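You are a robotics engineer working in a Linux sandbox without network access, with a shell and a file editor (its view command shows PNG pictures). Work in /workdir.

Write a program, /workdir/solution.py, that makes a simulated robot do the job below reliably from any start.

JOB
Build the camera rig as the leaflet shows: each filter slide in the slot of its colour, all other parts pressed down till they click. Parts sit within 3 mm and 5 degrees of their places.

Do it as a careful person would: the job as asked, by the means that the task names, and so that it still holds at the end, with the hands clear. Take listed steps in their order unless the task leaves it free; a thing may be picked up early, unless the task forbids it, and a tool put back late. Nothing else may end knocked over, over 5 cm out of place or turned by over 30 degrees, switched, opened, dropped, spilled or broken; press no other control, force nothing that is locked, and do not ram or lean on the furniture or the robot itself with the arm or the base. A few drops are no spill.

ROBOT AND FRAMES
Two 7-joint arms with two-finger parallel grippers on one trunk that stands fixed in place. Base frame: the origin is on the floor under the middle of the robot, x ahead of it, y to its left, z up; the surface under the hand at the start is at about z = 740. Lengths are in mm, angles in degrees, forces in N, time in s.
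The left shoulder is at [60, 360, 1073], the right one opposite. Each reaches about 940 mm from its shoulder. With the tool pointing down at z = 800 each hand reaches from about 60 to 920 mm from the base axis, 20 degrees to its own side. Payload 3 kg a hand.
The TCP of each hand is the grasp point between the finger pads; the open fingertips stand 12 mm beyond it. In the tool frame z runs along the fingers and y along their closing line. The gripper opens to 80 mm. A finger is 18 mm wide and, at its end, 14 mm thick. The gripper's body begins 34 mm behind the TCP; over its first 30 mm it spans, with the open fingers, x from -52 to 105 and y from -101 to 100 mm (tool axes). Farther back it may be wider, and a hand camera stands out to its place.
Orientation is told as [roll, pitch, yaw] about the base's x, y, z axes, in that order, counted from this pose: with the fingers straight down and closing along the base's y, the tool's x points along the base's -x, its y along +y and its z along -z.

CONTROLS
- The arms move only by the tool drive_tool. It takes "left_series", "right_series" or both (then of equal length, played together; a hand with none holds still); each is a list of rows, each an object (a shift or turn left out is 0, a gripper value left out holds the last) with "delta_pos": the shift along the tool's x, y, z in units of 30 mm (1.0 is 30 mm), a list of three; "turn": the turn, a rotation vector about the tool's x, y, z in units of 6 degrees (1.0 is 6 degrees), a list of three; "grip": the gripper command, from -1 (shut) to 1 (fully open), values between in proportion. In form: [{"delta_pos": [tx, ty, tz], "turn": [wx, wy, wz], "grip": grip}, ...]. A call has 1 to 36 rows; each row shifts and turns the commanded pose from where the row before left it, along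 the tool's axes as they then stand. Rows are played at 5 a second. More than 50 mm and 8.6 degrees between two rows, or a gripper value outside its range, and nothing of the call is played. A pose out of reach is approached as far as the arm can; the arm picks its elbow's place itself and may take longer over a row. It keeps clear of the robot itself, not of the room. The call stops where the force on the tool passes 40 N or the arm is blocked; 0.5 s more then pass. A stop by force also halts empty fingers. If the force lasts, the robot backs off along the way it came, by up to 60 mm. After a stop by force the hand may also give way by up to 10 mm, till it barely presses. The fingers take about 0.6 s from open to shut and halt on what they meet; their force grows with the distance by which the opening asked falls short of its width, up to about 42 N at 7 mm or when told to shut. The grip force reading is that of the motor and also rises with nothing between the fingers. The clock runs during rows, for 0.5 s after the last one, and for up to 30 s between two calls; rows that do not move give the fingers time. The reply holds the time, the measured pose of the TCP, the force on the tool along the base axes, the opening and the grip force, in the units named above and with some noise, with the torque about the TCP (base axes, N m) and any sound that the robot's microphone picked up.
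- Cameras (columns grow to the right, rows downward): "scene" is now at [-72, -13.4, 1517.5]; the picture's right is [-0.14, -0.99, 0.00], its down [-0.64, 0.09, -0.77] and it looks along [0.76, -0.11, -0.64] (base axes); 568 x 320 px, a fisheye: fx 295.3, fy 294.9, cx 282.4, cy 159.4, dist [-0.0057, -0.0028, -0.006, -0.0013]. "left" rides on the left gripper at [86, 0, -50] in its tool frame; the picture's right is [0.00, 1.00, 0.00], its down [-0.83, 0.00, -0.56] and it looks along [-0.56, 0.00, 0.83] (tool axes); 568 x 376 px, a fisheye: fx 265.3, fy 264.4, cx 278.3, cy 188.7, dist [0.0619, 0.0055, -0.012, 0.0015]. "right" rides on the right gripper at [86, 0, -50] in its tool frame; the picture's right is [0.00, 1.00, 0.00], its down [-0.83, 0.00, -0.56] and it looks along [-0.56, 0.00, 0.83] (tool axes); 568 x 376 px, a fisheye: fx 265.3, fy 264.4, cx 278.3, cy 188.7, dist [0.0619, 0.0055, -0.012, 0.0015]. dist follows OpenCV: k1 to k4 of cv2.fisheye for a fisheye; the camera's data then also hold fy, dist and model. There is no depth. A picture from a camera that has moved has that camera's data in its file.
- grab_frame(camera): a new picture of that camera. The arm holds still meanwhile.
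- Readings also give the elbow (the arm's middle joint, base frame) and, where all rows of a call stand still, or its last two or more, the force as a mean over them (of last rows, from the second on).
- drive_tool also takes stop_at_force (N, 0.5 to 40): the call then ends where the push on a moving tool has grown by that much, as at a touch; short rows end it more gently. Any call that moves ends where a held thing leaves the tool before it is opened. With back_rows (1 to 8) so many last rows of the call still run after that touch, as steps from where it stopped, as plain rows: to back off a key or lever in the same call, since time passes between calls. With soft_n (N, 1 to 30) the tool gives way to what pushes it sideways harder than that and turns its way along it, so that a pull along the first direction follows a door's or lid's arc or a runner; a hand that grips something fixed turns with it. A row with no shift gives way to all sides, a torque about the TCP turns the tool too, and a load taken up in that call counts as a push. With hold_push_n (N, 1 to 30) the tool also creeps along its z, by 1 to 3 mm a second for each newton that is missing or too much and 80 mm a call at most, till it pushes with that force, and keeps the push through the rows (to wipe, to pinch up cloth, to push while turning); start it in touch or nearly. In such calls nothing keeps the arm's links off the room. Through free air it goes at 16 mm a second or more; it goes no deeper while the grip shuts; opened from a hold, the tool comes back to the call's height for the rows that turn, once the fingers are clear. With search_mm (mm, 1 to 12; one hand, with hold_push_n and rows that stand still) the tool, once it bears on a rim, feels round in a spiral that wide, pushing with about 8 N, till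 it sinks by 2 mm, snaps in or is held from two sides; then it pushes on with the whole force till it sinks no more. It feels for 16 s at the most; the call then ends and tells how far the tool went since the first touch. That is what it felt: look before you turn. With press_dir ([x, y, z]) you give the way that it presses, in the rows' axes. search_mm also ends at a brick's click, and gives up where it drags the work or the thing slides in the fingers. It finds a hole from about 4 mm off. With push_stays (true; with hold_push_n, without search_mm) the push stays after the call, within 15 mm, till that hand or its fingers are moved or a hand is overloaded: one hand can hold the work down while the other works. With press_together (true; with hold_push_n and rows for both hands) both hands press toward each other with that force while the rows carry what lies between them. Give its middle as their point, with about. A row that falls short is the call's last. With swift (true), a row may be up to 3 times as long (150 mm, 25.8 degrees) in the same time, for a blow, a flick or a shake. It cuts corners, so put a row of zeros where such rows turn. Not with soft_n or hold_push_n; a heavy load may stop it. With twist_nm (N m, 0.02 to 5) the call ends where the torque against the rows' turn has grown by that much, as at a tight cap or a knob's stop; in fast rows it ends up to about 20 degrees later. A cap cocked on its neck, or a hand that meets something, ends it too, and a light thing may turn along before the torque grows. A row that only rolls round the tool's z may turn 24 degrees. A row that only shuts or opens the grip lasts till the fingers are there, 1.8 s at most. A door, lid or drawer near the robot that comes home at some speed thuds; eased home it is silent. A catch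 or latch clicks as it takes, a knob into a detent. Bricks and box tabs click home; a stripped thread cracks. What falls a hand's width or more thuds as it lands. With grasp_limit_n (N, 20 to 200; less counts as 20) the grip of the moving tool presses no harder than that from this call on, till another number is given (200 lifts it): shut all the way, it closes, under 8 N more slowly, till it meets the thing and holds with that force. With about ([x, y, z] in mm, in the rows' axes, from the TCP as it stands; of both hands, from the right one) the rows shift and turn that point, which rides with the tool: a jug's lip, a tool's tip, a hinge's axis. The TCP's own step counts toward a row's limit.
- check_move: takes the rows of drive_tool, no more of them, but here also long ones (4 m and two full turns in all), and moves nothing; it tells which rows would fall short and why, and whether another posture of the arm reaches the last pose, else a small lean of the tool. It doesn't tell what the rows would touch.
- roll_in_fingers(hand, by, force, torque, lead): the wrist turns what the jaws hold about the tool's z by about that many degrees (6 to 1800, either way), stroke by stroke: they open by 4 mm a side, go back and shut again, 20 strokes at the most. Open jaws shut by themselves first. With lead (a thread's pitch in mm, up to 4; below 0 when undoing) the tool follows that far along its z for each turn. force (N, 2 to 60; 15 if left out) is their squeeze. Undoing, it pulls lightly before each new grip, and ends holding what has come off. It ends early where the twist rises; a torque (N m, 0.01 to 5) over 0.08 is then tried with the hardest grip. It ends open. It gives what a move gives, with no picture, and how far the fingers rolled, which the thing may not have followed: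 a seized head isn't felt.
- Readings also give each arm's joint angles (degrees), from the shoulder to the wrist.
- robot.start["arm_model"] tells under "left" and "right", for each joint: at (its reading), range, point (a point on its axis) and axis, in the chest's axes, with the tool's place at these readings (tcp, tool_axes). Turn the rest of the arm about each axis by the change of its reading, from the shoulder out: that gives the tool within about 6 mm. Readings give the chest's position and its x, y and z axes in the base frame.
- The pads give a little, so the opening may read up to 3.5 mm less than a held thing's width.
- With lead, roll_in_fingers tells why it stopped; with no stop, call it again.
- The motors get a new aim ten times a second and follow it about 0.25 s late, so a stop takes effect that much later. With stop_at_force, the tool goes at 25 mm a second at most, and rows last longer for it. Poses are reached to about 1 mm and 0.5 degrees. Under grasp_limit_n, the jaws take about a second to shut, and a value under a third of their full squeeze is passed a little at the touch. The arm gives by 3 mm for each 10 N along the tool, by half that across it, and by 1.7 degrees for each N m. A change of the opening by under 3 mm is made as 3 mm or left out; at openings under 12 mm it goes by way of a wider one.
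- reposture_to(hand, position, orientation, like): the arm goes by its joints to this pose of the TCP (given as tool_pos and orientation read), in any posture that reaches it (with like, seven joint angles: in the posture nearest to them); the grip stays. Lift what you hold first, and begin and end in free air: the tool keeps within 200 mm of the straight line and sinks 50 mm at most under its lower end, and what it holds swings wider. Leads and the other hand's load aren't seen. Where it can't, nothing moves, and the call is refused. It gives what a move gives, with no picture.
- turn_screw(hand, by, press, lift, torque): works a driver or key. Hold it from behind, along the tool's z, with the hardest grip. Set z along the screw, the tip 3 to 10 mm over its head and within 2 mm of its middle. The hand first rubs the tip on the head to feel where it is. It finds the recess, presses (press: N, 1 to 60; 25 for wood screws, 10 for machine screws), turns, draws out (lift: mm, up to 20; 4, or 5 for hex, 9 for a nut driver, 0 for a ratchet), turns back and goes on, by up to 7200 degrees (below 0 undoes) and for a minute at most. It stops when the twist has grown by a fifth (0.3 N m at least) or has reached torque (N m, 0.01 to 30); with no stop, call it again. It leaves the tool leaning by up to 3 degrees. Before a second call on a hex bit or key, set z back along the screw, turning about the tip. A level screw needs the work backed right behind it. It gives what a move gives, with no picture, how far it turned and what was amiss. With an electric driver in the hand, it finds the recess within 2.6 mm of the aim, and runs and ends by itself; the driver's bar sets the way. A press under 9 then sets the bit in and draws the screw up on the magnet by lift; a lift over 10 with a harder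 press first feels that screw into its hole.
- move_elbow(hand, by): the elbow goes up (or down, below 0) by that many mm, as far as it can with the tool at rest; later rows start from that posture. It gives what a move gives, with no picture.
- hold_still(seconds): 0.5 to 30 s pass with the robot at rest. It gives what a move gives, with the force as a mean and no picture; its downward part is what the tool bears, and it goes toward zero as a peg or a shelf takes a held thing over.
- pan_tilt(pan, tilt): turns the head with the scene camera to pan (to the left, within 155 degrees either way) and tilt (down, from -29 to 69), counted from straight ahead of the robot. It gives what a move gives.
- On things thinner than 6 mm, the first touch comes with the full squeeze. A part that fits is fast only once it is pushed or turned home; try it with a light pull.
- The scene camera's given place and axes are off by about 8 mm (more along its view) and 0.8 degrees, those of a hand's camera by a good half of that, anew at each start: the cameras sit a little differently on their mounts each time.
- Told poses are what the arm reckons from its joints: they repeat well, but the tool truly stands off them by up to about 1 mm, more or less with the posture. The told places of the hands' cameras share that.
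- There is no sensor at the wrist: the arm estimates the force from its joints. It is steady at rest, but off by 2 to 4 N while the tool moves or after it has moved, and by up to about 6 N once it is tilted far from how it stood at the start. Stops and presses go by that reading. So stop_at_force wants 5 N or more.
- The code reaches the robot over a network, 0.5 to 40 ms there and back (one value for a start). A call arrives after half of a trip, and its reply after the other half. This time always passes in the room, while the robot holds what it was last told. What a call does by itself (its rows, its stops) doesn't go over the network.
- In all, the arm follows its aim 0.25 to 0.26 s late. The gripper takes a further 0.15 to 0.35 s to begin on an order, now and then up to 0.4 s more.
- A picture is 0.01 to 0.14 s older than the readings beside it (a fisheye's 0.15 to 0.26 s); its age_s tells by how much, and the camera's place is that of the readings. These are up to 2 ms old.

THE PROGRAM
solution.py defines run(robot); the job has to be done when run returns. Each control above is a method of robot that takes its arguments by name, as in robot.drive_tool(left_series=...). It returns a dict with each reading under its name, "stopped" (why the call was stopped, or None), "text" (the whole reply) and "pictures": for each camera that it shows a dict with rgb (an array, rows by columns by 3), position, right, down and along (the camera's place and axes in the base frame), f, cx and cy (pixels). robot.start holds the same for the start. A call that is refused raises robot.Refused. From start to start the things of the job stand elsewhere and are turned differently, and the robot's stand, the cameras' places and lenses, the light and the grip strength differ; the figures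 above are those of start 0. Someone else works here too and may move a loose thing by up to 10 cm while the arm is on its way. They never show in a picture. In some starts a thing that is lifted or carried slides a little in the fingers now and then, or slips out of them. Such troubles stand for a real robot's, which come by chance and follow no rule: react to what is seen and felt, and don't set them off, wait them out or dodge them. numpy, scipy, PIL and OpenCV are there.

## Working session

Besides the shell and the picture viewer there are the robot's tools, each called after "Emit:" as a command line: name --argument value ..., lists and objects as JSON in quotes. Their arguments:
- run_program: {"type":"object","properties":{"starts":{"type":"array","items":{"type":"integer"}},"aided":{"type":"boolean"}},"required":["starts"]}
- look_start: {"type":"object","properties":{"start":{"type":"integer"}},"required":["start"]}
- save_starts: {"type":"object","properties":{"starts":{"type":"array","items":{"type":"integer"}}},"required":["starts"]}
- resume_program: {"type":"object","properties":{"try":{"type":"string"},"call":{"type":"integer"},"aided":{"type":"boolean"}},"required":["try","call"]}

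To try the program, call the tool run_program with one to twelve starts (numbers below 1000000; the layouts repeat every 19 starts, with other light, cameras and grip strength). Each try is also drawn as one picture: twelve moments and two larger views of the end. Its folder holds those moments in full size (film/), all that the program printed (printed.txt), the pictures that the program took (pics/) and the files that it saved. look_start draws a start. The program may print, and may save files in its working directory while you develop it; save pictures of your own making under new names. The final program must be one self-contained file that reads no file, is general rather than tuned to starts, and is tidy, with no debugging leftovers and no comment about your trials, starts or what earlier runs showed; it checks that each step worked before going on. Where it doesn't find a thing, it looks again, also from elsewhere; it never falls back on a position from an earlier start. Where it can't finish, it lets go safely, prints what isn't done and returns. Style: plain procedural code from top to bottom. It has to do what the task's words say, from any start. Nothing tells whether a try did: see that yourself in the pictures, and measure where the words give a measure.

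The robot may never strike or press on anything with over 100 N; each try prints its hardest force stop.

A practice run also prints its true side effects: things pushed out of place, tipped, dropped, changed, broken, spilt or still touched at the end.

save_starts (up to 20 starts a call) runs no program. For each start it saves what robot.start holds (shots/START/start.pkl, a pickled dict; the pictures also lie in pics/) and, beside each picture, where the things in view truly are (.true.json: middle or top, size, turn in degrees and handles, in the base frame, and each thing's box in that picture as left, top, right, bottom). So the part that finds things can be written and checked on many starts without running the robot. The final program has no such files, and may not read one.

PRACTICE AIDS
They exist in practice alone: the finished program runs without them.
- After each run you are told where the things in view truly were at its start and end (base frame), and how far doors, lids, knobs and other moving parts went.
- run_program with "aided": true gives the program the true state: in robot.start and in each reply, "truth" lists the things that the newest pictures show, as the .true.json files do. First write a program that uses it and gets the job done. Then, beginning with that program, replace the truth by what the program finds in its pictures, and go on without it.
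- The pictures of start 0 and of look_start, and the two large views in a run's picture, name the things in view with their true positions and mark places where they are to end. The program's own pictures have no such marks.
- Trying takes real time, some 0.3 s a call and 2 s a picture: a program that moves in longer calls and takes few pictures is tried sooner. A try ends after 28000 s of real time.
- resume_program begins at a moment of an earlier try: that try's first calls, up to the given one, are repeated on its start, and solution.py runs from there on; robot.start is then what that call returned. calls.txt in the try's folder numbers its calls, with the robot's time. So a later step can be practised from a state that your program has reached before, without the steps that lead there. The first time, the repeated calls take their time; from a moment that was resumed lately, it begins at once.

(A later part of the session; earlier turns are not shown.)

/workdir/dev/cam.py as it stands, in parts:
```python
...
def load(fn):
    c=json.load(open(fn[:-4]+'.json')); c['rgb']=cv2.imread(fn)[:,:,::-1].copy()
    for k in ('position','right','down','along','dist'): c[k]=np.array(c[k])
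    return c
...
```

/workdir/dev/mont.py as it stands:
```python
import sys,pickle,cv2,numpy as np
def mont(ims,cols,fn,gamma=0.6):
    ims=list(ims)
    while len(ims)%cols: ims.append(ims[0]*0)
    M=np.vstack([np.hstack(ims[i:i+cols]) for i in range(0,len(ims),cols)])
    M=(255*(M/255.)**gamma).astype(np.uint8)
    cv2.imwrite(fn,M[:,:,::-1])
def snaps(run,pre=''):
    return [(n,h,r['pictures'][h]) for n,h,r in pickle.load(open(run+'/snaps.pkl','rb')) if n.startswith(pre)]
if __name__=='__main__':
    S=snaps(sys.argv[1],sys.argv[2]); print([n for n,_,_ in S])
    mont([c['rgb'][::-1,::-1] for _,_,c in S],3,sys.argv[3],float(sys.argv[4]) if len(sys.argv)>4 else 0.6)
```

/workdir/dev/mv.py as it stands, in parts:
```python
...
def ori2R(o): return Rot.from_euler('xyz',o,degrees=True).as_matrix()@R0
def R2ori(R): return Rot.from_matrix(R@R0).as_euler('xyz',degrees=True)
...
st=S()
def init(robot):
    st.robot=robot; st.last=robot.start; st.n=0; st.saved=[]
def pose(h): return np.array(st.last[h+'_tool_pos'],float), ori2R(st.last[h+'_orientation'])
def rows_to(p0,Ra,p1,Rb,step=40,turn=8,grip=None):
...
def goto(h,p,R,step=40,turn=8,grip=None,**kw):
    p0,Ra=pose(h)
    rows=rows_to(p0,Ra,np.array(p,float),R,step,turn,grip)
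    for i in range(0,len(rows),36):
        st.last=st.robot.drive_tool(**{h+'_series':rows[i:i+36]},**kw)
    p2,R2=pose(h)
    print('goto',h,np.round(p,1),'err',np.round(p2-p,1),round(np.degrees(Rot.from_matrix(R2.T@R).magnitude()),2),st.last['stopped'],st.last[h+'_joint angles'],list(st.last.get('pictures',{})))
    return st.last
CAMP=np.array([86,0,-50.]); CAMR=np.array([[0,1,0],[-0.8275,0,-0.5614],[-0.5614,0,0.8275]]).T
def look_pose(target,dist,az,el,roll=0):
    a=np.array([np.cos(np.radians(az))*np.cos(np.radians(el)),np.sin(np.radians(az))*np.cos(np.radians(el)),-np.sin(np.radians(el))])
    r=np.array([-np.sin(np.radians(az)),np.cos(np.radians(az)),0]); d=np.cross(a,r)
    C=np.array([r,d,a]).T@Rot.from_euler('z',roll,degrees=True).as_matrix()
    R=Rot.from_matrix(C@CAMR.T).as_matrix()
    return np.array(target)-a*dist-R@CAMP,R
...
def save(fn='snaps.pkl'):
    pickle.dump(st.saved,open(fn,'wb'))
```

```bash
cd /workdir; python3 - <<'E'
import sys,re,pickle; sys.path.insert(0,'dev')
from mv import *
np.set_printoptions(precision=2,suppress=True,linewidth=200)
for s in (0,1,9,14):
    d=pickle.load(open(f'shots/{s}/start.pkl','rb'))
    for h in ('left','right'):
        m=d['arm_model'][h]
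        P=np.array(m['point']);A=np.array(m['axis']);q=np.radians(m['at'])
        T=np.eye(4);T[:3,:3]=np.array(m['tool_axes']).T;T[:3,3]=m['tcp']
        # bring to zero
        for i in range(7):
            R=Rot.from_rotvec(-q[i]*A[i]/np.linalg.norm(A[i])).as_matrix(); p=P[i].copy()
            P[i+1:]=(P[i+1:]-p)@R.T+p; A[i+1:]=A[i+1:]@R.T
            T[:3,3]=R@(T[:3,3]-p)+p; T[:3,:3]=R@T[:3,:3]
        print(s,h); 
        if s==0 or s==9: print(np.hstack([P,A])); 
        print(T[:3])
E
grep goto runs/004_start3/printed.txt | head -30
```

```text
0 left
[[ 60.   360.     0.     0.     0.    -1.  ]
 [ 60.   360.     0.     0.     1.     0.  ]
 [ 60.02 360.02 315.95   0.     0.    -1.  ]
 [142.45 360.   316.     0.     1.     0.  ]
 [ 59.9  359.96 700.     0.     0.    -1.  ]
 [ 59.9  359.96 700.     0.     1.     0.  ]
 [-28.09 360.   807.03   0.    -0.    -1.  ]]
[[  1.     0.    -0.   -28.13]
 [ -0.     1.     0.   360.04]
 [  0.    -0.     1.   907.03]]
0 right
[[  60.   -360.      0.      0.      0.      1.  ]
 [  60.   -360.      0.      0.      1.      0.  ]
 [  59.98 -360.03  315.97   -0.      0.      1.  ]
 [ 142.53 -359.98  316.     -0.      1.     -0.  ]
 [  60.07 -360.03  699.93   -0.      0.      1.  ]
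 [  60.07 -360.03  699.93   -0.      1.     -0.  ]
 [ -27.94 -360.01  806.86    0.      0.      1.  ]]
[[   1.     -0.      0.    -28.03]
 [   0.      1.      0.   -359.99]
 [  -0.     -0.      1.    906.86]]
1 left
[[  1.    -0.    -0.   -28.15]
 [  0.     1.     0.   360.02]
 [  0.    -0.     1.   907.03]]
1 right
[[   1.      0.      0.    -27.99]
 [  -0.      1.      0.   -360.04]
 [  -0.     -0.      1.    906.91]]
9 left
[[ 60.   360.     0.     0.     0.    -1.  ]
 [ 60.   360.     0.     0.     1.     0.  ]
 [ 59.97 360.   316.04  -0.    -0.    -1.  ]
 [142.56 360.04 315.96   0.     1.     0.  ]
 [ 60.07 360.   699.96  -0.     0.    -1.  ]
 [ 60.07 360.   699.96   0.     1.     0.  ]
 [-27.89 360.03 806.9   -0.     0.    -1.  ]]
[[  1.     0.     0.   -27.86]
 [ -0.     1.    -0.   359.95]
 [ -0.     0.     1.   906.9 ]]
9 right
[[  60.   -360.      0.      0.      0.      1.  ]
 [  60.   -360.      0.      0.      1.      0.  ]
 [  59.95 -360.    315.97   -0.     -0.      1.  ]
 [ 142.53 -360.03  315.99    0.      1.     -0.  ]
 [  60.1  -359.98  699.94   -0.      0.      1.  ]
 [  60.1  -359.98  699.94   -0.      1.      0.  ]
 [ -27.99 -360.01  806.86   -0.     -0.      1.  ]]
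[[   1.     -0.     -0.    -27.94]
 [   0.      1.     -0.   -360.04]
 [   0.      0.      1.    906.86]]
14 left
[[  1.     0.     0.   -28.11]
 [ -0.     1.     0.   360.03]
 [ -0.    -0.     1.   906.96]]
14 right
[[   1.     -0.     -0.    -28.16]
 [   0.      1.      0.   -359.99]
 [   0.     -0.      1.    906.93]]
goto right [ 500 -450 1050] err [-0.2 -0.1  0.2] 0.25 None [-2.9, -15.8, -8.4, 139.0, -2.6, 56.6, -9.8] []
goto left [ 700  130 1050] err [-0.1  0.5 -0.1] 0.17 None [12.7, 24.7, 8.6, 87.8, -4.0, 68.0, 22.1] []
goto left [957.1 130.  995.4] err [-109.1   -0.2   22.6] 5.75 None [15.3, 63.6, 5.2, 28.1, -7.3, 80.7, 18.0] []
goto left [957.1  30.  995.4] err [-109.3   99.1   23.2] 5.75 None [15.5, 63.8, 5.1, 27.7, -7.3, 80.9, 18.0] []
goto left [912.1  30.  935.4] err [-63.7  97.4  80.3] 5.55 None [15.7, 63.8, 4.5, 28.0, -6.7, 80.4, 18.0] []
goto left [912.1 130.  935.4] err [-61.6  -2.5  76.3] 5.35 None [15.7, 64.7, 4.4, 27.1, -6.6, 80.2, 17.9] []
goto left [867.1 130.  875.4] err [0.4 0.5 0.3] 0.4 None [17.4, 64.5, -1.9, 49.2, -2.3, 52.9, 17.9] []
goto left [867.1  30.  875.4] err [-0.8 55.4  0.7] 0.28 None [20.2, 79.1, -1.8, 22.2, -3.4, 65.5, 21.0] []
goto left [ 600    0 1000] err [ 0.4 -0.6  0.7] 0.3 None [32.0, 21.2, 1.9, 100.2, -0.6, 58.7, 34.2] []
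goto left [523. 316. 880.] err [-0.1  0.5  0. ] 0.28 None [13.7, 6.0, -8.1, 144.1, 1.8, 30.2, 4.2] []
goto left [514. 316. 835.] err [-0.3 -0.4  0. ] 0.45 None [13.3, 11.9, -7.1, 145.9, 3.7, 22.2, 2.5] []
goto left [518.5 308.2 835. ] err [ 0.7 -0.   0. ] 0.36 None [23.7, 13.0, -15.8, 144.6, 8.5, 23.0, 60.8] []
goto left [526.8 307.8 835. ] err [-0.2  0.5 -0.1] 0.33 None [34.9, 15.1, -26.2, 142.8, 16.9, 24.5, 109.1] []
goto left [526.6 308.3 834.9] err [ 0.  -0.2  0.2] 0.7 None [13.6, 13.5, -6.7, 143.1, 3.2, 23.8, -1.4] []
goto left [518.5 323.8 835. ] err [ 0.2 -0.2 -0.2] 0.17 None [2.7, 12.3, 1.7, 144.9, -1.1, 22.9, -54.6] []
goto left [527.5 323.8 835. ] err [ 0.4  0.  -0.1] 0.35 None [-8.0, 13.6, 11.4, 143.3, -6.1, 23.4, -111.1] []
goto left [532. 316. 835.] err [0.2 0.  0.1] 0.22 None [-15.4, 14.7, 19.0, 142.1, -11.4, 24.5, -166.8] []
goto left [687. 386. 880.] err [-0.4  0.4  1.2] 0.32 None [-18.4, 28.6, 17.0, 109.9, -11.8, 43.1, -174.5] []
goto left [686.6 386.4 881.2] err [-0.3 -0.1 -0.4] 0.37 None [0.3, 27.4, -2.8, 110.2, 1.6, 42.4, -63.1] []
goto left [678. 386. 825.] err [-0.1  0.5 -0.6] 0.45 None [10.6, 33.4, -13.3, 111.5, 12.7, 36.6, -11.2] []
goto left [682.5 378.2 825. ] err [-0.1 -0.5  0.9] 0.24 None [21.6, 35.8, -24.0, 110.2, 22.6, 38.4, 43.9] []
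goto left [690.8 377.8 825. ] err [0.6 0.5 0.5] 0.22 None [30.8, 40.8, -34.6, 106.8, 33.0, 43.0, 92.7] []
goto left [691.4 378.3 825.5] err [-0.3 -0.6 -0.3] 0.3 None [11.1, 35.0, -13.1, 108.6, 12.0, 37.7, -14.5] []
goto left [682.5 393.8 825. ] err [-0.3  0.8  0.1] 0.25 None [-0.9, 33.1, -2.3, 110.7, 1.9, 36.2, -64.6] []
goto left [691.5 393.8 825. ] err [ 0.  -0.2 -0.2] 0.37 None [-12.6, 34.9, 9.9, 108.0, -8.8, 38.0, -117.3] []
goto left [696. 386. 825.] err [ 0.2  0.3 -0.4] 0.3 None [-21.3, 36.9, 19.9, 107.0, -19.2, 39.1, -170.0] []
goto left [675. 233. 880.] err [-0.6  0.3  0.6] 0.41 None [-11.6, 30.1, 24.8, 109.6, -18.2, 43.9, -156.3] []
goto left [674.4 233.3 880.6] err [ 1.  -0.6 -0.1] 0.58 None [6.8, 27.7, 5.1, 109.9, -2.7, 42.5, -46.7] []
goto left [666. 233. 825.] err [-0.8  0.5  0.3] 0.1 None [18.9, 32.7, -7.2, 111.6, 6.7, 36.2, 7.4] []
goto left [670.5 225.2 825. ] err [-0.2  0.4  0.1] 0.22 None [29.9, 34.9, -18.0, 109.7, 16.7, 38.0, 61.8] []
```

```bash
cd /workdir; cat > dev/kin0.py <<'E'
def rz(a):
    c,s,o=np.cos(a),np.sin(a),np.zeros_like(a)
    return np.stack([c,-s,o,s,c,o,o,o,o+1],-1).reshape(np.shape(a)+(3,3))
def ry(a):
    c,s,o=np.cos(a),np.sin(a),np.zeros_like(a)
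    return np.stack([c,o,s,o,o+1,o,-s,o,c],-1).reshape(np.shape(a)+(3,3))
SH={'left':np.array([60,360,1073.]),'right':np.array([60,-360,1073.])}
SG={'left':np.array([-1,1,-1,1,-1,1,-1.]),'right':np.ones(7)}
LIM=np.array([[-164.0, 164.0], [-99.0, 99.0], [-164.0, 164.0], [6.0, 174.0], [-164.0, 164.0], [-33.0, 179.0], [-209.0, 119.0]])
UP=np.array([82.5,0,316]);FO=np.array([-82.5,0,384]);HA=np.array([-88,0,207.])
def fk(h,q):
    a=np.radians(np.asarray(q,float)*SG[h]); a=np.moveaxis(a,-1,0)
    R3=rz(a[0])@ry(a[1])@rz(a[2]); E=SH[h]+R3@UP; R4=R3@ry(a[3]); W=E+R4@FO
    R6=R4@rz(a[4])@ry(a[5]); return W+R6@HA,R6@rz(a[6]),E,W
def ik(h,p,R,q7=np.arange(-205,116,4.)):
    a7=np.radians(q7)*SG[h][6]
    R6=R@rz(-a7); v=p-R6@HA-SH[h]; d2=(v*v).sum(-1)
    with np.errstate(invalid='ignore'):
        a4=np.arccos((d2-UP@UP-FO@FO)/(2*np.linalg.norm(UP)*np.linalg.norm(FO)))+np.arctan2(UP[0],UP[2])-np.arctan2(FO[0],FO[2])
        v4=ry(-a4)@UP+FO; v6=np.einsum('nij,ni->nj',R6,v); out=[]
        for s in (1,-1):
            a6=s*np.arccos(v4[:,2]/np.hypot(v6[:,0],v6[:,2]))-np.arctan2(v6[:,0],v6[:,2]); a6=(a6+2)%(2*np.pi)-2
            u=np.einsum('nij,nj->ni',ry(a6),v6); a5=(np.arctan2(v4[:,1],v4[:,0])-np.arctan2(u[:,1],u[:,0])+np.pi)%(2*np.pi)-np.pi
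            R3=R6@ry(-a6)@rz(-a5)@ry(-a4)
            for t in (1,-1):
                out.append(np.stack([np.arctan2(t*R3[:,1,2],t*R3[:,0,2]),t*np.arccos(R3[:,2,2]),np.arctan2(t*R3[:,2,1],-t*R3[:,2,0]),a4,a5,a6,a7],1))
    q=np.degrees(np.vstack(out))*SG[h]
    return q[((q>LIM[:,0]+3)&(q<LIM[:,1]-3)).all(1)]
def best_ik(h,p,R,near=None):
    q=ik(h,np.array(p,float),R)
    if not len(q): return None
    E=fk(h,q)[2]
    c=(((q-LIM.mean(1))/(LIM[:,1]-LIM[:,0])*2)**6).sum(1)-E[:,2]/500+(abs(q[:,0])/100)**2
    if near is not None: c=c+((q-near)**2).sum(1)/200**2
    return q[np.argmin(c)]
def repose(h,p,R):
    q=best_ik(h,p,R,np.array(st.last[h+'_joint angles']))
    if q is None: print('no ik',h,p); return False
    t=st.last['clock']; q0=np.array(st.last[h+'_joint angles'])
    try: st.last=st.robot.reposture_to(hand=h,position=[float(x) for x in p],orientation=[float(x) for x in R2ori(R)],like=[float(x) for x in q])
    except st.robot.Refused as e: print('refused',h,np.round(p),np.round(q),e); return False
    p2,R2=pose(h)
    print('repose',h,np.round(p),'err',np.round(p2-p,1),round(np.degrees(Rot.from_matrix(R2.T@R).magnitude()),2),'dq',np.round(st.last[h+'_joint angles']-q,1),'max',round(abs(q-q0).max()),'dt',round(st.last['clock']-t,1),st.last['stopped'])
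    return True
def wait(h,n=2,grip=None):
    st.last=st.robot.drive_tool(**{h+'_series':[{} if grip is None else {'grip':grip}]*n})
def snap(h,name):
    r=st.robot.grab_frame(camera=h); r['state']={k:v for k,v in st.last.items() if k not in('pictures',)}
    st.saved.append((name,h,r))
    return r
E
cat dev/mv.py dev/kin0.py > solution.py; cat >> solution.py <<'E'
def run(robot):
    init(robot)
    np.set_printoptions(precision=2,suppress=True,linewidth=200)
    # settle test
    goto('left',[560,150,950],ori2R([0,0,0]))
    for i in range(4):
        snap('left','settle%d'%i); print(pose('left')[0],st.last['left_orientation'],st.last['clock']); wait('left',1)
    print(st.last['text'])
    # right hand shown to the left camera
    c=np.array([520,-40,980.])
    repose('left',[500,330,1050],ori2R([0,0,0]))
    for yaw in (0,45,90,135,180,-45,-90):
        repose('right',c,ori2R([0,0,yaw]))
        for g in ((1,-1) if yaw in(0,90) else (1,)):
            wait('right',5,g)
            for el in (5,-25):
                p,R=look_pose(c+[0,0,40],260,-90,el)
                if repose('left',p,R):
                    wait('left'); snap('left','hand%d_%d_%d'%(yaw,g,el))
            snap('right','own%d'%g)
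            print(st.last['right_grip_width'],st.last['right_grasp_force'])
        wait('right',5,1)
    print(st.last['text'])
    save()
E
```

```text
(no output)
```

Emit:
run_program --starts '[3]' --aided true

```text
start 3: the program ran to its end; ended at 101 s after 96 calls; force stops 0; side effects: none; picture: runs/005_start3/film.png
truly, at the start (base frame, mm): camera table stand middle [606.0, 27.0, 764.0], turned 42.0 degrees; orange filter slide middle [592.0, -422.0, 794.0], turned -59.0 degrees; blue filter slide middle [568.0, -381.0, 794.0], turned -59.0 degrees; box camera middle [523.0, 316.0, 768.0], turned 54.0 degrees; block battery middle [687.0, 386.0, 758.0], turned 48.0 degrees; matte box middle [475.0, -269.0, 767.0], turned -78.0 degrees; carrying handle middle [675.0, 233.0, 756.0], turned -154.0 degrees; field monitor middle [651.0, -179.0, 751.0], turned 5.0 degrees; slotted holder middle [580.0, -402.0, 750.0], turned -59.0 degrees; leaflet middle [917.0, -25.0, 873.0], turned -91.0 degrees
truly, at the end (base frame, mm): camera table stand middle [606.0, 27.0, 764.0], turned 42.0 degrees; orange filter slide middle [592.0, -422.0, 794.0], turned -59.0 degrees; blue filter slide middle [568.0, -381.0, 794.0], turned -59.0 degrees; box camera middle [523.0, 316.0, 768.0], turned 54.0 degrees; block battery middle [687.0, 386.0, 758.0], turned 48.0 degrees; matte box middle [475.0, -269.0, 767.0], turned -78.0 degrees; carrying handle middle [675.0, 233.0, 756.0], turned -154.0 degrees; field monitor middle [651.0, -179.0, 751.0], turned 5.0 degrees; leaflet middle [917.0, -25.0, 873.0], turned -91.0 degrees; slotted holder middle [580.0, -402.0, 750.0], turned -59.0 degrees
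6. 1078.] err [-0.4 -0.3  0. ] 0.37 dq [ 3.2  0.6 -2.8  0.2 -0.7 -1.1  0.7] max 35 dt 1.7 None
repose left [520. 133. 987.] err [ 0.4  0.2 -0.1] 0.18 dq [ 0.6 -0.3 -0.6  0.   0.3  0.4 -0.2] max 35 dt 1.7 None
0.0 21.5
repose right [520. -40. 980.] err [-0.1  0.2  0.3] 0.22 dq [ 1.2 -0.3 -1.1  0.2  0.2 -0.2 -0.1] max 44 dt 1.8 None
repose left [ 520.  126. 1078.] err [ 0.6  0.1 -0.4] 0.15 dq [ 3.1  0.8 -2.8  0.1 -0.7 -1.1  0.4] max 35 dt 1.6 None
repose left [520. 133. 987.] err [-0.2 -0.3  0.1] 0.19 dq [ 0.9 -0.8 -0.9  0.   0.4  0.6 -0.1] max 35 dt 1.7 None
79.8 0.0
repose right [520. -40. 980.] err [0.  0.2 0.2] 0.3 dq [ 0.3 -0.  -0.2 -0.1 -0.2  0.1  0. ] max 44 dt 1.7 None
repose left [ 520.  126. 1078.] err [ 0.1 -0.  -0.2] 0.15 dq [ 3.5  0.9 -3.1  0.1 -0.7 -1.1  0.4] max 35 dt 1.6 None
repose left [520. 133. 987.] err [0.3 0.  0.3] 0.18 dq [ 1.2 -0.7 -1.3 -0.2  0.3  0.8  0.1] max 35 dt 1.7 None
79.8 0.0
repose right [520. -40. 980.] err [0.  0.  0.4] 0.22 dq [-0.4 -0.   0.5 -0.1 -0.4  0.1  0.3] max 220 dt 5.8 None
repose left [ 520.  126. 1078.] err [-0.3  0.3 -0.6] 0.11 dq [ 3.7  0.9 -3.3  0.2 -0.8 -1.1  0.3] max 35 dt 1.7 None
repose left [520. 133. 987.] err [ 0.  -0.1  0.4] 0.09 dq [ 0.8 -0.7 -0.9  0.   0.4  0.6 -0.1] max 35 dt 1.7 None
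79.8 0.0
repose right [520. -40. 980.] err [ 0.3  0.3 -0.3] 0.0 dq [-0.  -0.7 -0.3 -0.1  0.6  0.5 -0.3] max 82 dt 3.0 None
repose left [ 520.  126. 1078.] err [-0.6 -0.  -0.3] 0.15 dq [ 3.5  0.9 -3.1  0.2 -0.7 -1.   0.3] max 35 dt 1.7 None
repose left [520. 133. 987.] err [ 0.  -0.2  0.1] 0.19 dq [ 1.1 -0.7 -1.2  0.   0.6  0.8 -0.1] max 35 dt 1.7 None
79.8 0.0
clock: 100.5
left_tool_pos: [520.0, 132.6, 987.1]
left_orientation: [-1.0, -80.9, -89.0]
left_contact_force: [-0.1, -1.0, -1.5]
left_mean force: [-0.12, -1.01, -1.4]
left_torque: [-0.09, -0.1, -0.12]
left_grip_width: 80.0
left_grasp_force: 0.1
left_joint angles: [-56.8, 21.2, 64.1, 137.6, 79.0, 63.4, -145.0]
left_elbow: [203.1, 443.0, 1354.8]
right_tool_pos: [520.2, -39.8, 980.2]
right_orientation: [0.0, 0.0, -90.0]
right_contact_force: [0.3, -0.6, -1.1]
right_mean force: [0.37, -0.52, -1.06]
right_torque: [0.15, 0.09, 0.12]
right_grip_width: 79.8
right_grasp_force: 0.0
right_joint angles: [-70.2, -47.1, 94.4, 118.5, 51.9, 68.0, 90.7]
right_elbow: [58.1, -110.1, 1284.0]
right joints allow a turn about the tool's z of: [30.0, -330.0]
chest position: [-0.0, 0.1, 1072.7]
chest axes: [[1.0, 0.0, 0.0], [0.0, 1.0, 0.0], [0.0, 0.0, 1.0]]
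head pan, tilt: [-8.2, 50.5]
```

```bash
cd /workdir; R=runs/005_start3; head -50 $R/printed.txt | cut -c1-200; python3 - <<'E'
import sys; sys.path.insert(0,'dev')
from mont import *; from mv import *
np.set_printoptions(precision=2,suppress=True,linewidth=200)
R='runs/005_start3'
S=snaps(R,'settle')
g=[cv2.cvtColor(c['rgb'],cv2.COLOR_RGB2GRAY).astype(np.float32) for _,_,c in S]
for i in range(4):
    W=np.eye(2,3,dtype=np.float32); cv2.findTransformECC(g[3][20:240,40:500],g[i][20:240,40:500],W,cv2.MOTION_TRANSLATION); print(W[:,2],S[i][2]['position'],S[i][2]['along']*100,S[i][2]['age_s'])
for n,h,r in pickle.load(open(R+'/snaps.pkl','rb'))[:24]:
    c=r['pictures'][h]; s=r['state']; Rt=ori2R(s[h+'_orientation']); print(n,h,Rt.T@(c['position']-s[h+'_tool_pos']),100*Rt.T@c['right'],100*Rt.T@c['along'])
mont([c['rgb'][::-1,::-1] for n,_,c in snaps(R,'hand')][:12],3,'dev/a.png',0.7)
E
```

```text
goto left [560 150 950] err [ 0.  -0.2 -0.6] 0.24 None [11.7, 8.6, 11.2, 127.3, -2.6, 44.5, 24.8] []
[560.  149.8 949.4] [0.2, 0.1, 0.1] 1.8
[560.  150.2 949.7] [0.0, 0.0, 0.0] 2.5
[560.  150.2 949.7] [0.0, 0.0, 0.0] 3.2
[560.  150.2 949.7] [0.0, 0.0, 0.0] 3.9
clock: 4.7
left_tool_pos: [560.0, 150.2, 949.7]
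left_orientation: [0.0, 0.0, 0.0]
left_contact_force: [-2.5, -0.2, -1.4]
left_mean force: [-2.51, -0.24, -1.41]
left_torque: [0.19, -0.3, -0.01]
left_grip_width: 80.0
left_grasp_force: 0.0
left_joint angles: [11.6, 8.4, 11.2, 127.4, -2.4, 44.4, 24.4]
left_elbow: [181.0, 319.0, 1373.9]
right_tool_pos: [647.1, -211.5, 999.3]
right_orientation: [0.0, 0.0, 0.1]
right_contact_force: [-0.4, 0.0, -0.6]
right_mean force: [-0.34, 0.01, -0.57]
right_torque: [0.04, 0.01, 0.1]
right_grip_width: 80.0
right_grasp_force: 0.0
right_joint angles: [10.2, 13.9, 4.2, 111.2, -1.3, 54.9, 14.9]
right_elbow: [212.1, -325.9, 1360.0]
left joints allow a turn about the tool's z of: [270.0, -90.0]
chest position: [-0.0, 0.1, 1072.7]
chest axes: [[1.0, 0.0, 0.0], [0.0, 1.0, 0.0], [0.0, 0.0, 1.0]]
head pan, tilt: [-8.2, 50.5]
repose left [ 500  330 1050] err [-0.3  0.1  0. ] 0.17 dq [ 2.  -0.1 -1.9  0.1 -0.7 -0.1  0.5] max 25 dt 1.4 None
repose right [520. -40. 980.] err [-0.1  0.4 -0.1] 0.17 dq [ 1.8 -0.1 -1.8 -0.   0.3 -0.1  0. ] max 25 dt 1.5 None
repose left [ 520.  126. 1078.] err [-0.1 -0.1 -0.1] 0.15 dq [ 0.8  0.  -0.8 -0.1 -0.  -0.1 -0.1] max 117 dt 3.5 None
repose left [520. 133. 987.] err [0.6 0.  0.5] 0.25 dq [ 1.  -0.8 -1.  -0.1  0.3  0.6  0.2] max 80 dt 3.0 None
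80.0 0.2
repose left [ 520.  126. 1078.] err [-0.4 -0.1  0. ] 0.11 dq [ 3.3  0.8 -2.9  0.1 -0.8 -0.9  0.3] max 35 dt 1.7 None
repose left [520. 133. 987.] err [-0.2  0.3  0.1] 0.18 dq [ 0.9 -0.9 -1.   0.1  0.6  0.6 -0.1] max 35 dt 1.7 None
0.0 20.0
repose right [520. -40. 980.] err [-0.1 -0.1  0.1] 0.3 dq [ 4.  -0.5 -4.1 -0.   1.2 -0.1 -1.1] max 44 dt 1.8 None
repose left [ 520.  126. 1078.] err [ 0.  -0.   0.9] 0.24 dq [ 2.   0.6 -1.8 -0.1 -0.7 -0.5  0.5] max 35 dt 1.7 None
repose left [520. 133. 987.] err [ 0.3  0.1 -0.2] 0.06 dq [ 1.2 -0.8 -1.4 -0.1  0.5  0.8 -0.2] max 35 dt 1.7 None
79.5 0.2
repose right [520. -40. 980.] err [ 0.  -0.2 -0.1] 0.28 dq [ 0.9 -0.1 -1.   0.   0.1  0.1 -0.2] max 43 dt 1.8 None
repose left [ 520.  126. 1078.] err [-0.4  0.2  0.1] 0.14 dq [ 3.5  0.9 -3.2  0.1 -0.7 -0.9  0.4] max 35 dt 1.7 None
repose left [520. 133. 987.] err [-0.1  0.2  0.5] 0.2 dq [ 1.1 -0.9 -1.3  0.   0.7  1.  -0.2] max 35 dt 1.7 None
79.5 0.0
repose left [ 520.  126. 1078.] err [-0.4 -0.3  0. ] 0.37 dq [ 3.2  0.6 -2.8  0.2 -0.7 -1.1  0.7] max 35 dt 1.7 None
repose left [520. 133. 987.] err [ 0.4  0.2 -0.1] 0.18 dq [ 0.6 -0.3 -0.6  0.   0.3  0.4 -0.2] max 35 dt 1.7 None
0.0 21.5
repose right [520. -40. 980.] err [-0.1  0.2  0.3] 0.22 dq [ 1.2 -0.3 -1.1  0.2  0.2 -0.2 -0.1] max 44 dt 1.8 None
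repose left [ 520.  126. 1078.] err [ 0.6  0.1 -0.4] 0.15 dq [ 3.1  0.8 -2.8  0.1 -0.7 -1.1  0.4] max 35 dt 1.6 None
repose left [520. 133. 987.] err [-0.2 -0.3  0.1] 0.19 dq [ 0.9 -0.8 -0.9  0.   0.4  0.6 -0.1] max 35 dt 1.7 None
[-0.22  1.14] [ 473.   149.6 1000.2] [ 56.05   0.1  -82.81] 0.171
[0.08 0.05] [ 472.8  150.  1000. ] [ 56.13  -0.21 -82.76] 0.165
[ 0.01 -0.03] [ 472.8  150.1 1000.1] [ 56.13  -0.21 -82.76] 0.182
[-0.  0.] [ 472.8  150.1 1000.1] [ 56.12  -0.21 -82.76] 0.176
settle0 left [ 87.09   0.13 -50.65] [ -0.09 100.     0.29] [-56.19  -0.29  82.71]
settle1 left [ 87.2  -0.2 -50.3] [ -0.04 100.     0.23] [-56.13  -0.21  82.76]
settle2 left [ 87.2  -0.1 -50.4] [ -0.05 100.     0.22] [-56.13  -0.21  82.76]
settle3 left [ 87.2  -0.1 -50.4] [ -0.05 100.     0.22] [-56.12  -0.21  82.76]
hand0_1_5 left [ 86.13  -0.7  -50.49] [  0.01 100.     0.14] [-56.4   -0.1   82.58]
hand0_1_-25 left [ 86.07  -0.96 -50.35] [  0.09 100.     0.22] [-56.36  -0.13  82.61]
own1 right [ 85.9    1.15 -50.7 ] [ -0.15 100.     0.23] [-56.13  -0.27  82.77]
hand0_-1_5 left [ 86.21  -0.83 -50.42] [  0.08 100.     0.03] [-56.47   0.03  82.53]
hand0_-1_-25 left [ 86.37  -0.84 -50.31] [  0.09 100.     0.08] [-56.33  -0.02  82.62]
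own-1 right [ 85.9    1.15 -50.6 ] [ -0.14 100.     0.23] [-56.12  -0.27  82.77]
hand45_1_5 left [ 86.35  -0.94 -50.44] [  0.01 100.     0.11] [-56.39  -0.1   82.59]
hand45_1_-25 left [ 85.81  -0.98 -50.77] [  0.1  100.     0.16] [-56.34  -0.07  82.61]
own1 right [ 85.13   0.57 -50.7 ] [ -0.03 100.     0.03] [-56.02  -0.06  82.84]
hand90_1_5 left [ 86.    -0.63 -50.36] [  0.   100.     0.22] [-56.37  -0.18  82.6 ]
hand90_1_-25 left [ 86.5   -0.93 -50.66] [  0.12 100.     0.14] [-56.46  -0.04  82.55]
own1 right [ 85.19  -0.2  -50.85] [ -0.03 100.    -0.06] [-55.99   0.03  82.85]
hand90_-1_5 left [ 86.34  -1.   -50.55] [  0.04 100.     0.23] [-56.45  -0.17  82.54]
hand90_-1_-25 left [ 86.45  -0.98 -50.36] [  0.1  100.     0.02] [-56.43   0.05  82.55]
own-1 right [ 85.29  -0.   -50.75] [ -0.04 100.    -0.05] [-55.99   0.03  82.85]
hand135_1_5 left [ 86.1   -1.04 -50.77] [  0.06 100.     0.07] [-56.39  -0.01  82.58]
hand135_1_-25 left [ 86.42  -1.05 -50.56] [  0.11 100.    -0.02] [-56.45   0.08  82.55]
own1 right [ 85.31  -0.86 -50.6 ] [ -0.08 100.    -0.13] [-56.1    0.06  82.78]
hand180_1_5 left [ 86.15  -0.94 -50.35] [  0.01 100.     0.17] [-56.45  -0.13  82.54]
hand180_1_-25 left [ 86.11  -0.84 -50.69] [  0.07 100.     0.14] [-56.39  -0.07  82.58]
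```

View /workdir/dev/a.png

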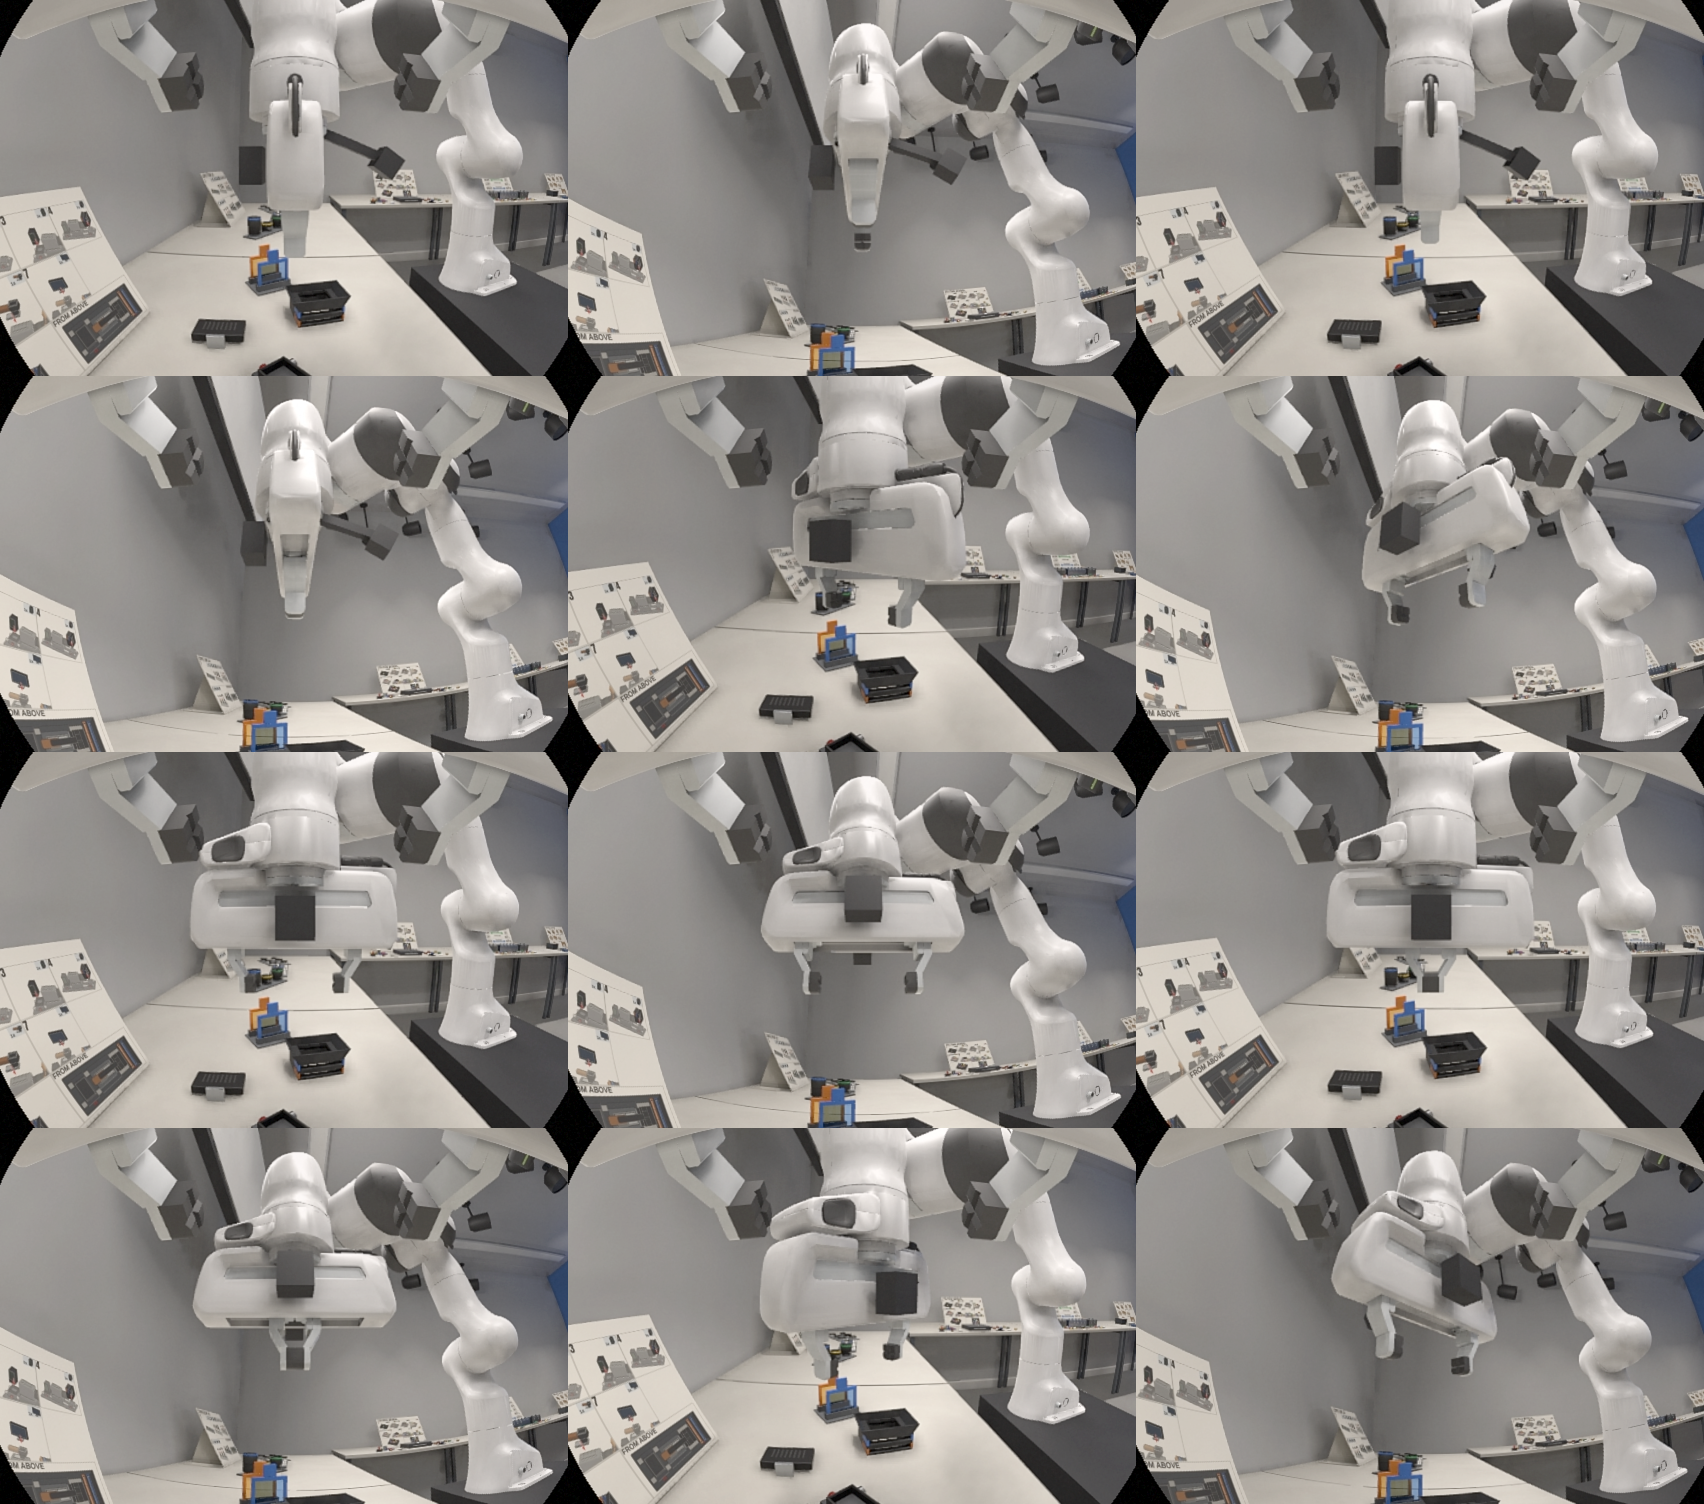

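```bash
cd /workdir; cat dev/mv.py dev/kin0.py > solution.py; cat >> solution.py <<'E'
def view(h,name,c,d,az,el):
    p,R=look_pose(c,d,az,el)
    up=np.array([0,0,max(20,930-p[2])])
    if best_ik(h,p,R) is None or best_ik(h,p+up,R) is None: print('skip',name,az,el); return
    p0,R0_=pose(h)
    if p0[2]<925: goto(h,[p0[0],p0[1],930],R0_)
    if not repose(h,p+up,R): return
    st.last=st.robot.drive_tool(**{h+'_series':rows_to(*pose(h),p,R,30)+[{}]*3})
    if st.last['stopped']: print(st.last['stopped'])
    snap(h,'%s_%d_%d'%(name,az,el))
def run(robot):
    init(robot)
    np.set_printoptions(precision=2,suppress=True,linewidth=200)
    T={t['name']:t for t in robot.start['truth']}
    def upd():
        if st.saved:
            for t in st.saved[-1][2]['truth']: T[t['name']]=t
    goto('right',[400,-550,1100],ori2R([0,0,0]))
    h='left'
    for nm,d in (('box camera',170),('block battery',140),('carrying handle',135)):
        y0=T[nm]['yaw']
        for k in range(8):
            upd(); view(h,nm,np.array(T[nm]['centre']),d,y0+45*k,(38,84)[k%2==0 and k<4] if k%2==0 else 52)
        for k in (0,2):
            upd(); view(h,nm,np.array(T[nm]['centre']),d,y0+45*k,38)
    def stand(h):
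        s=np.array(T['camera table stand']['centre']); d=np.array([np.cos(np.radians(42)),np.sin(np.radians(42)),0])
        for k,az,el,dist in ((100,90,84,150),(0,90,84,170),(-100,90,84,150),(-80,0,40,180),(-60,45,45,200),(0,90,35,190),(60,135,45,200),(80,180,40,180),(60,225,45,200),(0,270,35,190),(-60,315,45,200),(0,0,80,300)):
            view(h,'stand'+h[0]+str(k),s+d*k,dist,42+az,el)
    stand(h)
    repose(h,[450,500,1100],ori2R([0,0,0]))
    h='right'
    stand(h)
    for nm,d in (('field monitor',140),('matte box',175),('slotted holder',190)):
        y0=T[nm]['yaw']
        for k in range(8):
            upd(); c=np.array(T[nm]['centre'])+[0,0,40*(nm[0]=='s')]
            view(h,nm,c,d,y0+45*k,(38,84)[k%2==0 and k<4] if k%2==0 else 52)
        for k in (0,2):
            view(h,nm,c,d,y0+45*k,38)
    save()
E
```

```text
(no output)
```

Emit:
run_program --starts '[3]' --aided true

```text
start 3: the program ran to its end; ended at 465 s after 331 calls; force stops 0; side effects: none; picture: runs/006_start3/film.png
truly, at the start (base frame, mm): camera table stand middle [606.0, 27.0, 764.0], turned 42.0 degrees; orange filter slide middle [592.0, -422.0, 794.0], turned -59.0 degrees; blue filter slide middle [568.0, -381.0, 794.0], turned -59.0 degrees; box camera middle [523.0, 316.0, 768.0], turned 54.0 degrees; block battery middle [687.0, 386.0, 758.0], turned 48.0 degrees; matte box middle [475.0, -269.0, 767.0], turned -78.0 degrees; carrying handle middle [675.0, 233.0, 756.0], turned -154.0 degrees; field monitor middle [651.0, -179.0, 751.0], turned 5.0 degrees; slotted holder middle [580.0, -402.0, 750.0], turned -59.0 degrees; leaflet middle [917.0, -25.0, 873.0], turned -91.0 degrees
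truly, at the end (base frame, mm): camera table stand middle [606.0, 27.0, 764.0], turned 42.0 degrees; orange filter slide middle [592.0, -422.0, 794.0], turned -59.0 degrees; blue filter slide middle [568.0, -381.0, 794.0], turned -59.0 degrees; box camera middle [523.0, 316.0, 768.0], turned 54.0 degrees; block battery middle [687.0, 386.0, 758.0], turned 48.0 degrees; matte box middle [475.0, -269.0, 767.0], turned -78.0 degrees; carrying handle middle [675.0, 233.0, 756.0], turned -154.0 degrees; field monitor middle [651.0, -179.0, 751.0], turned 5.0 degrees; slotted holder middle [580.0, -402.0, 750.0], turned -59.0 degrees
-0.1  0.1] 0.22 None [-58.7, -41.8, 85.9, 146.7, 34.4, 46.8, 76.3] []
repose right [ 435. -277.  930.] err [-0.3 -0.6 -0.1] 0.11 dq [ 2.8  0.7 -3.2  0.5 -2.6 -1.1  1.8] max 109 dt 3.3 None
goto right [ 434.9 -276.6  930. ] err [ 0.1  0.  -0.4] 0.1 None [-21.8, -21.8, 45.4, 166.4, 46.7, 16.1, -31.7] []
repose right [ 597. -430.  930.] err [ 0.  -1.6 -0.2] 0.11 dq [ 0.  -0.1 -0.1  0.1  0.  -0.1 -0.2] max 67 dt 2.3 None
goto right [ 596.  -428.6  930. ] err [ 0.1  0.  -0.1] 0.1 None [-16.1, 19.8, 2.8, 112.3, 20.2, 69.4, 34.9] []
repose right [ 553. -395.  930.] err [-0.  -0.5  0.2] 0.11 dq [-5.5 -0.   5.4 -0.  -0.6 -0.   0.4] max 36 dt 1.6 None
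goto right [ 552.9 -395.1  930. ] err [-0.1  0.1  0.6] 0.0 None [-9.5, 2.1, 5.6, 140.5, -1.7, 33.7, 11.6] []
repose right [ 608. -385.  930.] err [ 0.2 -0.3  0.2] 0.05 dq [ 1.7 -0.1 -1.9 -0.1  0.8 -0.  -0.5] max 43 dt 1.8 None
goto right [ 607.2 -384.7  930. ] err [-0.2 -0.4 -0.6] 0.14 None [-2.9, 23.7, 5.3, 105.5, -15.5, 76.6, -21.3] []
repose right [ 573. -429.  930.] err [ 0.  -0.5 -0.2] 0.27 dq [-2.7  0.   2.7 -0.1 -0.7  0.1  0.3] max 68 dt 2.3 None
goto right [ 572.8 -428.4  930. ] err [ 0.6 -0.3 -0.1] 0.0 None [-11.1, 6.5, 2.7, 133.7, 5.4, 39.3, -88.1] []
repose right [ 607. -447.  930.] err [-0.5  0.4 -0.1] 0.21 dq [ 0.5  0.  -0.5 -0.   0.3  0.1 -0.3] max 57 dt 2.1 None
goto right [ 607.  -447.2  930. ] err [-0.2 -0.2 -0.2] 0.14 None [-2.4, 18.0, -10.9, 115.1, 18.4, 61.3, -145.1] []
repose right [ 607. -409.  930.] err [0.2 0.4 0.2] 0.29 dq [ 0.3  0.1 -0.3 -0.3  0.1  0.4  0. ] max 28 dt 1.3 None
goto right [ 606.4 -408.5  930. ] err [ 0.4 -0.6 -0.9] 0.1 None [0.3, 12.7, -5.6, 123.8, 2.4, 47.1, -172.9] []
repose right [ 625. -375.  930.] err [-0.2  0.1 -0.2] 0.11 dq [ 0.3  0.  -0.3 -0.1  0.2 -0.  -0.2] max 34 dt 1.7 None
goto right [ 625.4 -375.5  930. ] err [-0.4  0.  -0.4] 0.1 None [-24.5, 23.5, 27.9, 109.1, -20.5, 67.7, -197.1] []
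repose right [ 587. -375.  930.] err [-0.2  0.1  0.1] 0.27 dq [ 2.6 -0.  -2.6  0.1  0.2  0.   0. ] max 304 dt 7.8 None
goto right [ 586.4 -375.2  930. ] err [-0.2  0.  -0.7] 0.0 None [3.8, 8.3, -4.7, 130.8, -4.2, 41.8, 106.3] []
repose right [ 553. -357.  930.] err [-0.   0.2  0.3] 0.25 dq [-13.3  -0.1  13.3  -0.   -0.4  -0.    0. ] max 26 dt 1.5 None
goto right [ 552.8 -357.1  930. ] err [-0.3  0.1  0.5] 0.0 None [6.2, 1.2, -3.8, 142.5, -30.7, 31.3, 87.0] []
repose right [ 535. -429.  930.] err [-0.3  0.2 -0.1] 0.18 dq [-20.1   0.2  20.2  -0.2   1.    0.5  -0.6] max 152 dt 4.3 None
```

```bash
cd /workdir; grep -E "skip|refus|no ik" runs/006_start3/printed.txt; python3 dev/sift_ba.py runs/006_start3; python3 - <<'E'
import sys,os; sys.path.insert(0,'dev')
from mv import *
L=pickle.load(open('runs/006_start3/snaps.pkl','rb'))
for n,h,r in L:
    c=r['pictures'][h]; s=r['state']; Rt=ori2R(s[h+'_orientation'])
    c['position']=s[h+'_tool_pos']+Rt@CAMP; c['right'],c['down'],c['along']=(Rt@CAMR).T
os.makedirs('dev/alt',exist_ok=True); pickle.dump(L,open('dev/alt/snaps.pkl','wb'))
E
python3 dev/sift_ba.py dev/alt
```

```text
skip standr80 222 40
left 311 2265 [ 2.88  0.78 -1.   -0.19  0.59 -0.09 -0.04] 1.0731447616146144 [0.07 0.1  0.16 0.02 0.02 0.02 0.05]
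left 227 1677 [ 3.58  0.77 -0.73 -0.19  0.48 -0.08 -0.01] 0.4623771438505506 [0.06 0.09 0.17 0.02 0.02 0.02 0.06]
left 161 1271 [ 3.6   1.01 -0.22 -0.11  0.48 -0.1  -0.19] 0.30306794287909566 [0.06 0.09 0.24 0.02 0.02 0.02 0.08]
right 451 3225 [-0.96 -1.48 -3.28 -0.48 -0.2  -0.08 -0.35] 1.669567556146544 [0.09 0.13 0.23 0.02 0.02 0.02 0.07]
right 325 2113 [-1.43 -2.09 -4.3  -0.65 -0.19 -0.   -0.12] 0.62448363928911 [0.07 0.12 0.19 0.02 0.02 0.02 0.06]
right 231 1474 [-1.78 -2.22 -4.3  -0.66 -0.16  0.03 -0.09] 0.36208473212554515 [0.08 0.11 0.17 0.02 0.02 0.02 0.05]
left 311 2270 [ 2.77  0.79 -1.48 -0.24  0.63 -0.09  0.06] 0.984032525134909 [0.06 0.11 0.17 0.02 0.02 0.02 0.05]
left 229 1682 [ 3.35  0.78 -1.3  -0.23  0.55 -0.09  0.13] 0.4714768096549014 [0.06 0.1  0.25 0.02 0.02 0.02 0.08]
left 161 1274 [ 3.37  1.02 -0.8  -0.14  0.55 -0.12 -0.03] 0.3093748239500132 [0.05 0.1  0.28 0.03 0.02 0.02 0.1 ]
right 451 3228 [-0.99 -1.44 -3.75 -0.51 -0.17 -0.04 -0.29] 1.6845034279419422 [0.09 0.13 0.23 0.02 0.02 0.02 0.07]
right 326 2116 [-1.53 -1.98 -4.85 -0.68 -0.15  0.03 -0.07] 0.6022777921544414 [0.08 0.11 0.18 0.02 0.02 0.02 0.05]
right 230 1480 [-2.01 -2.02 -4.89 -0.69 -0.1   0.07 -0.06] 0.3584492920019243 [0.08 0.11 0.16 0.02 0.02 0.02 0.04]
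```

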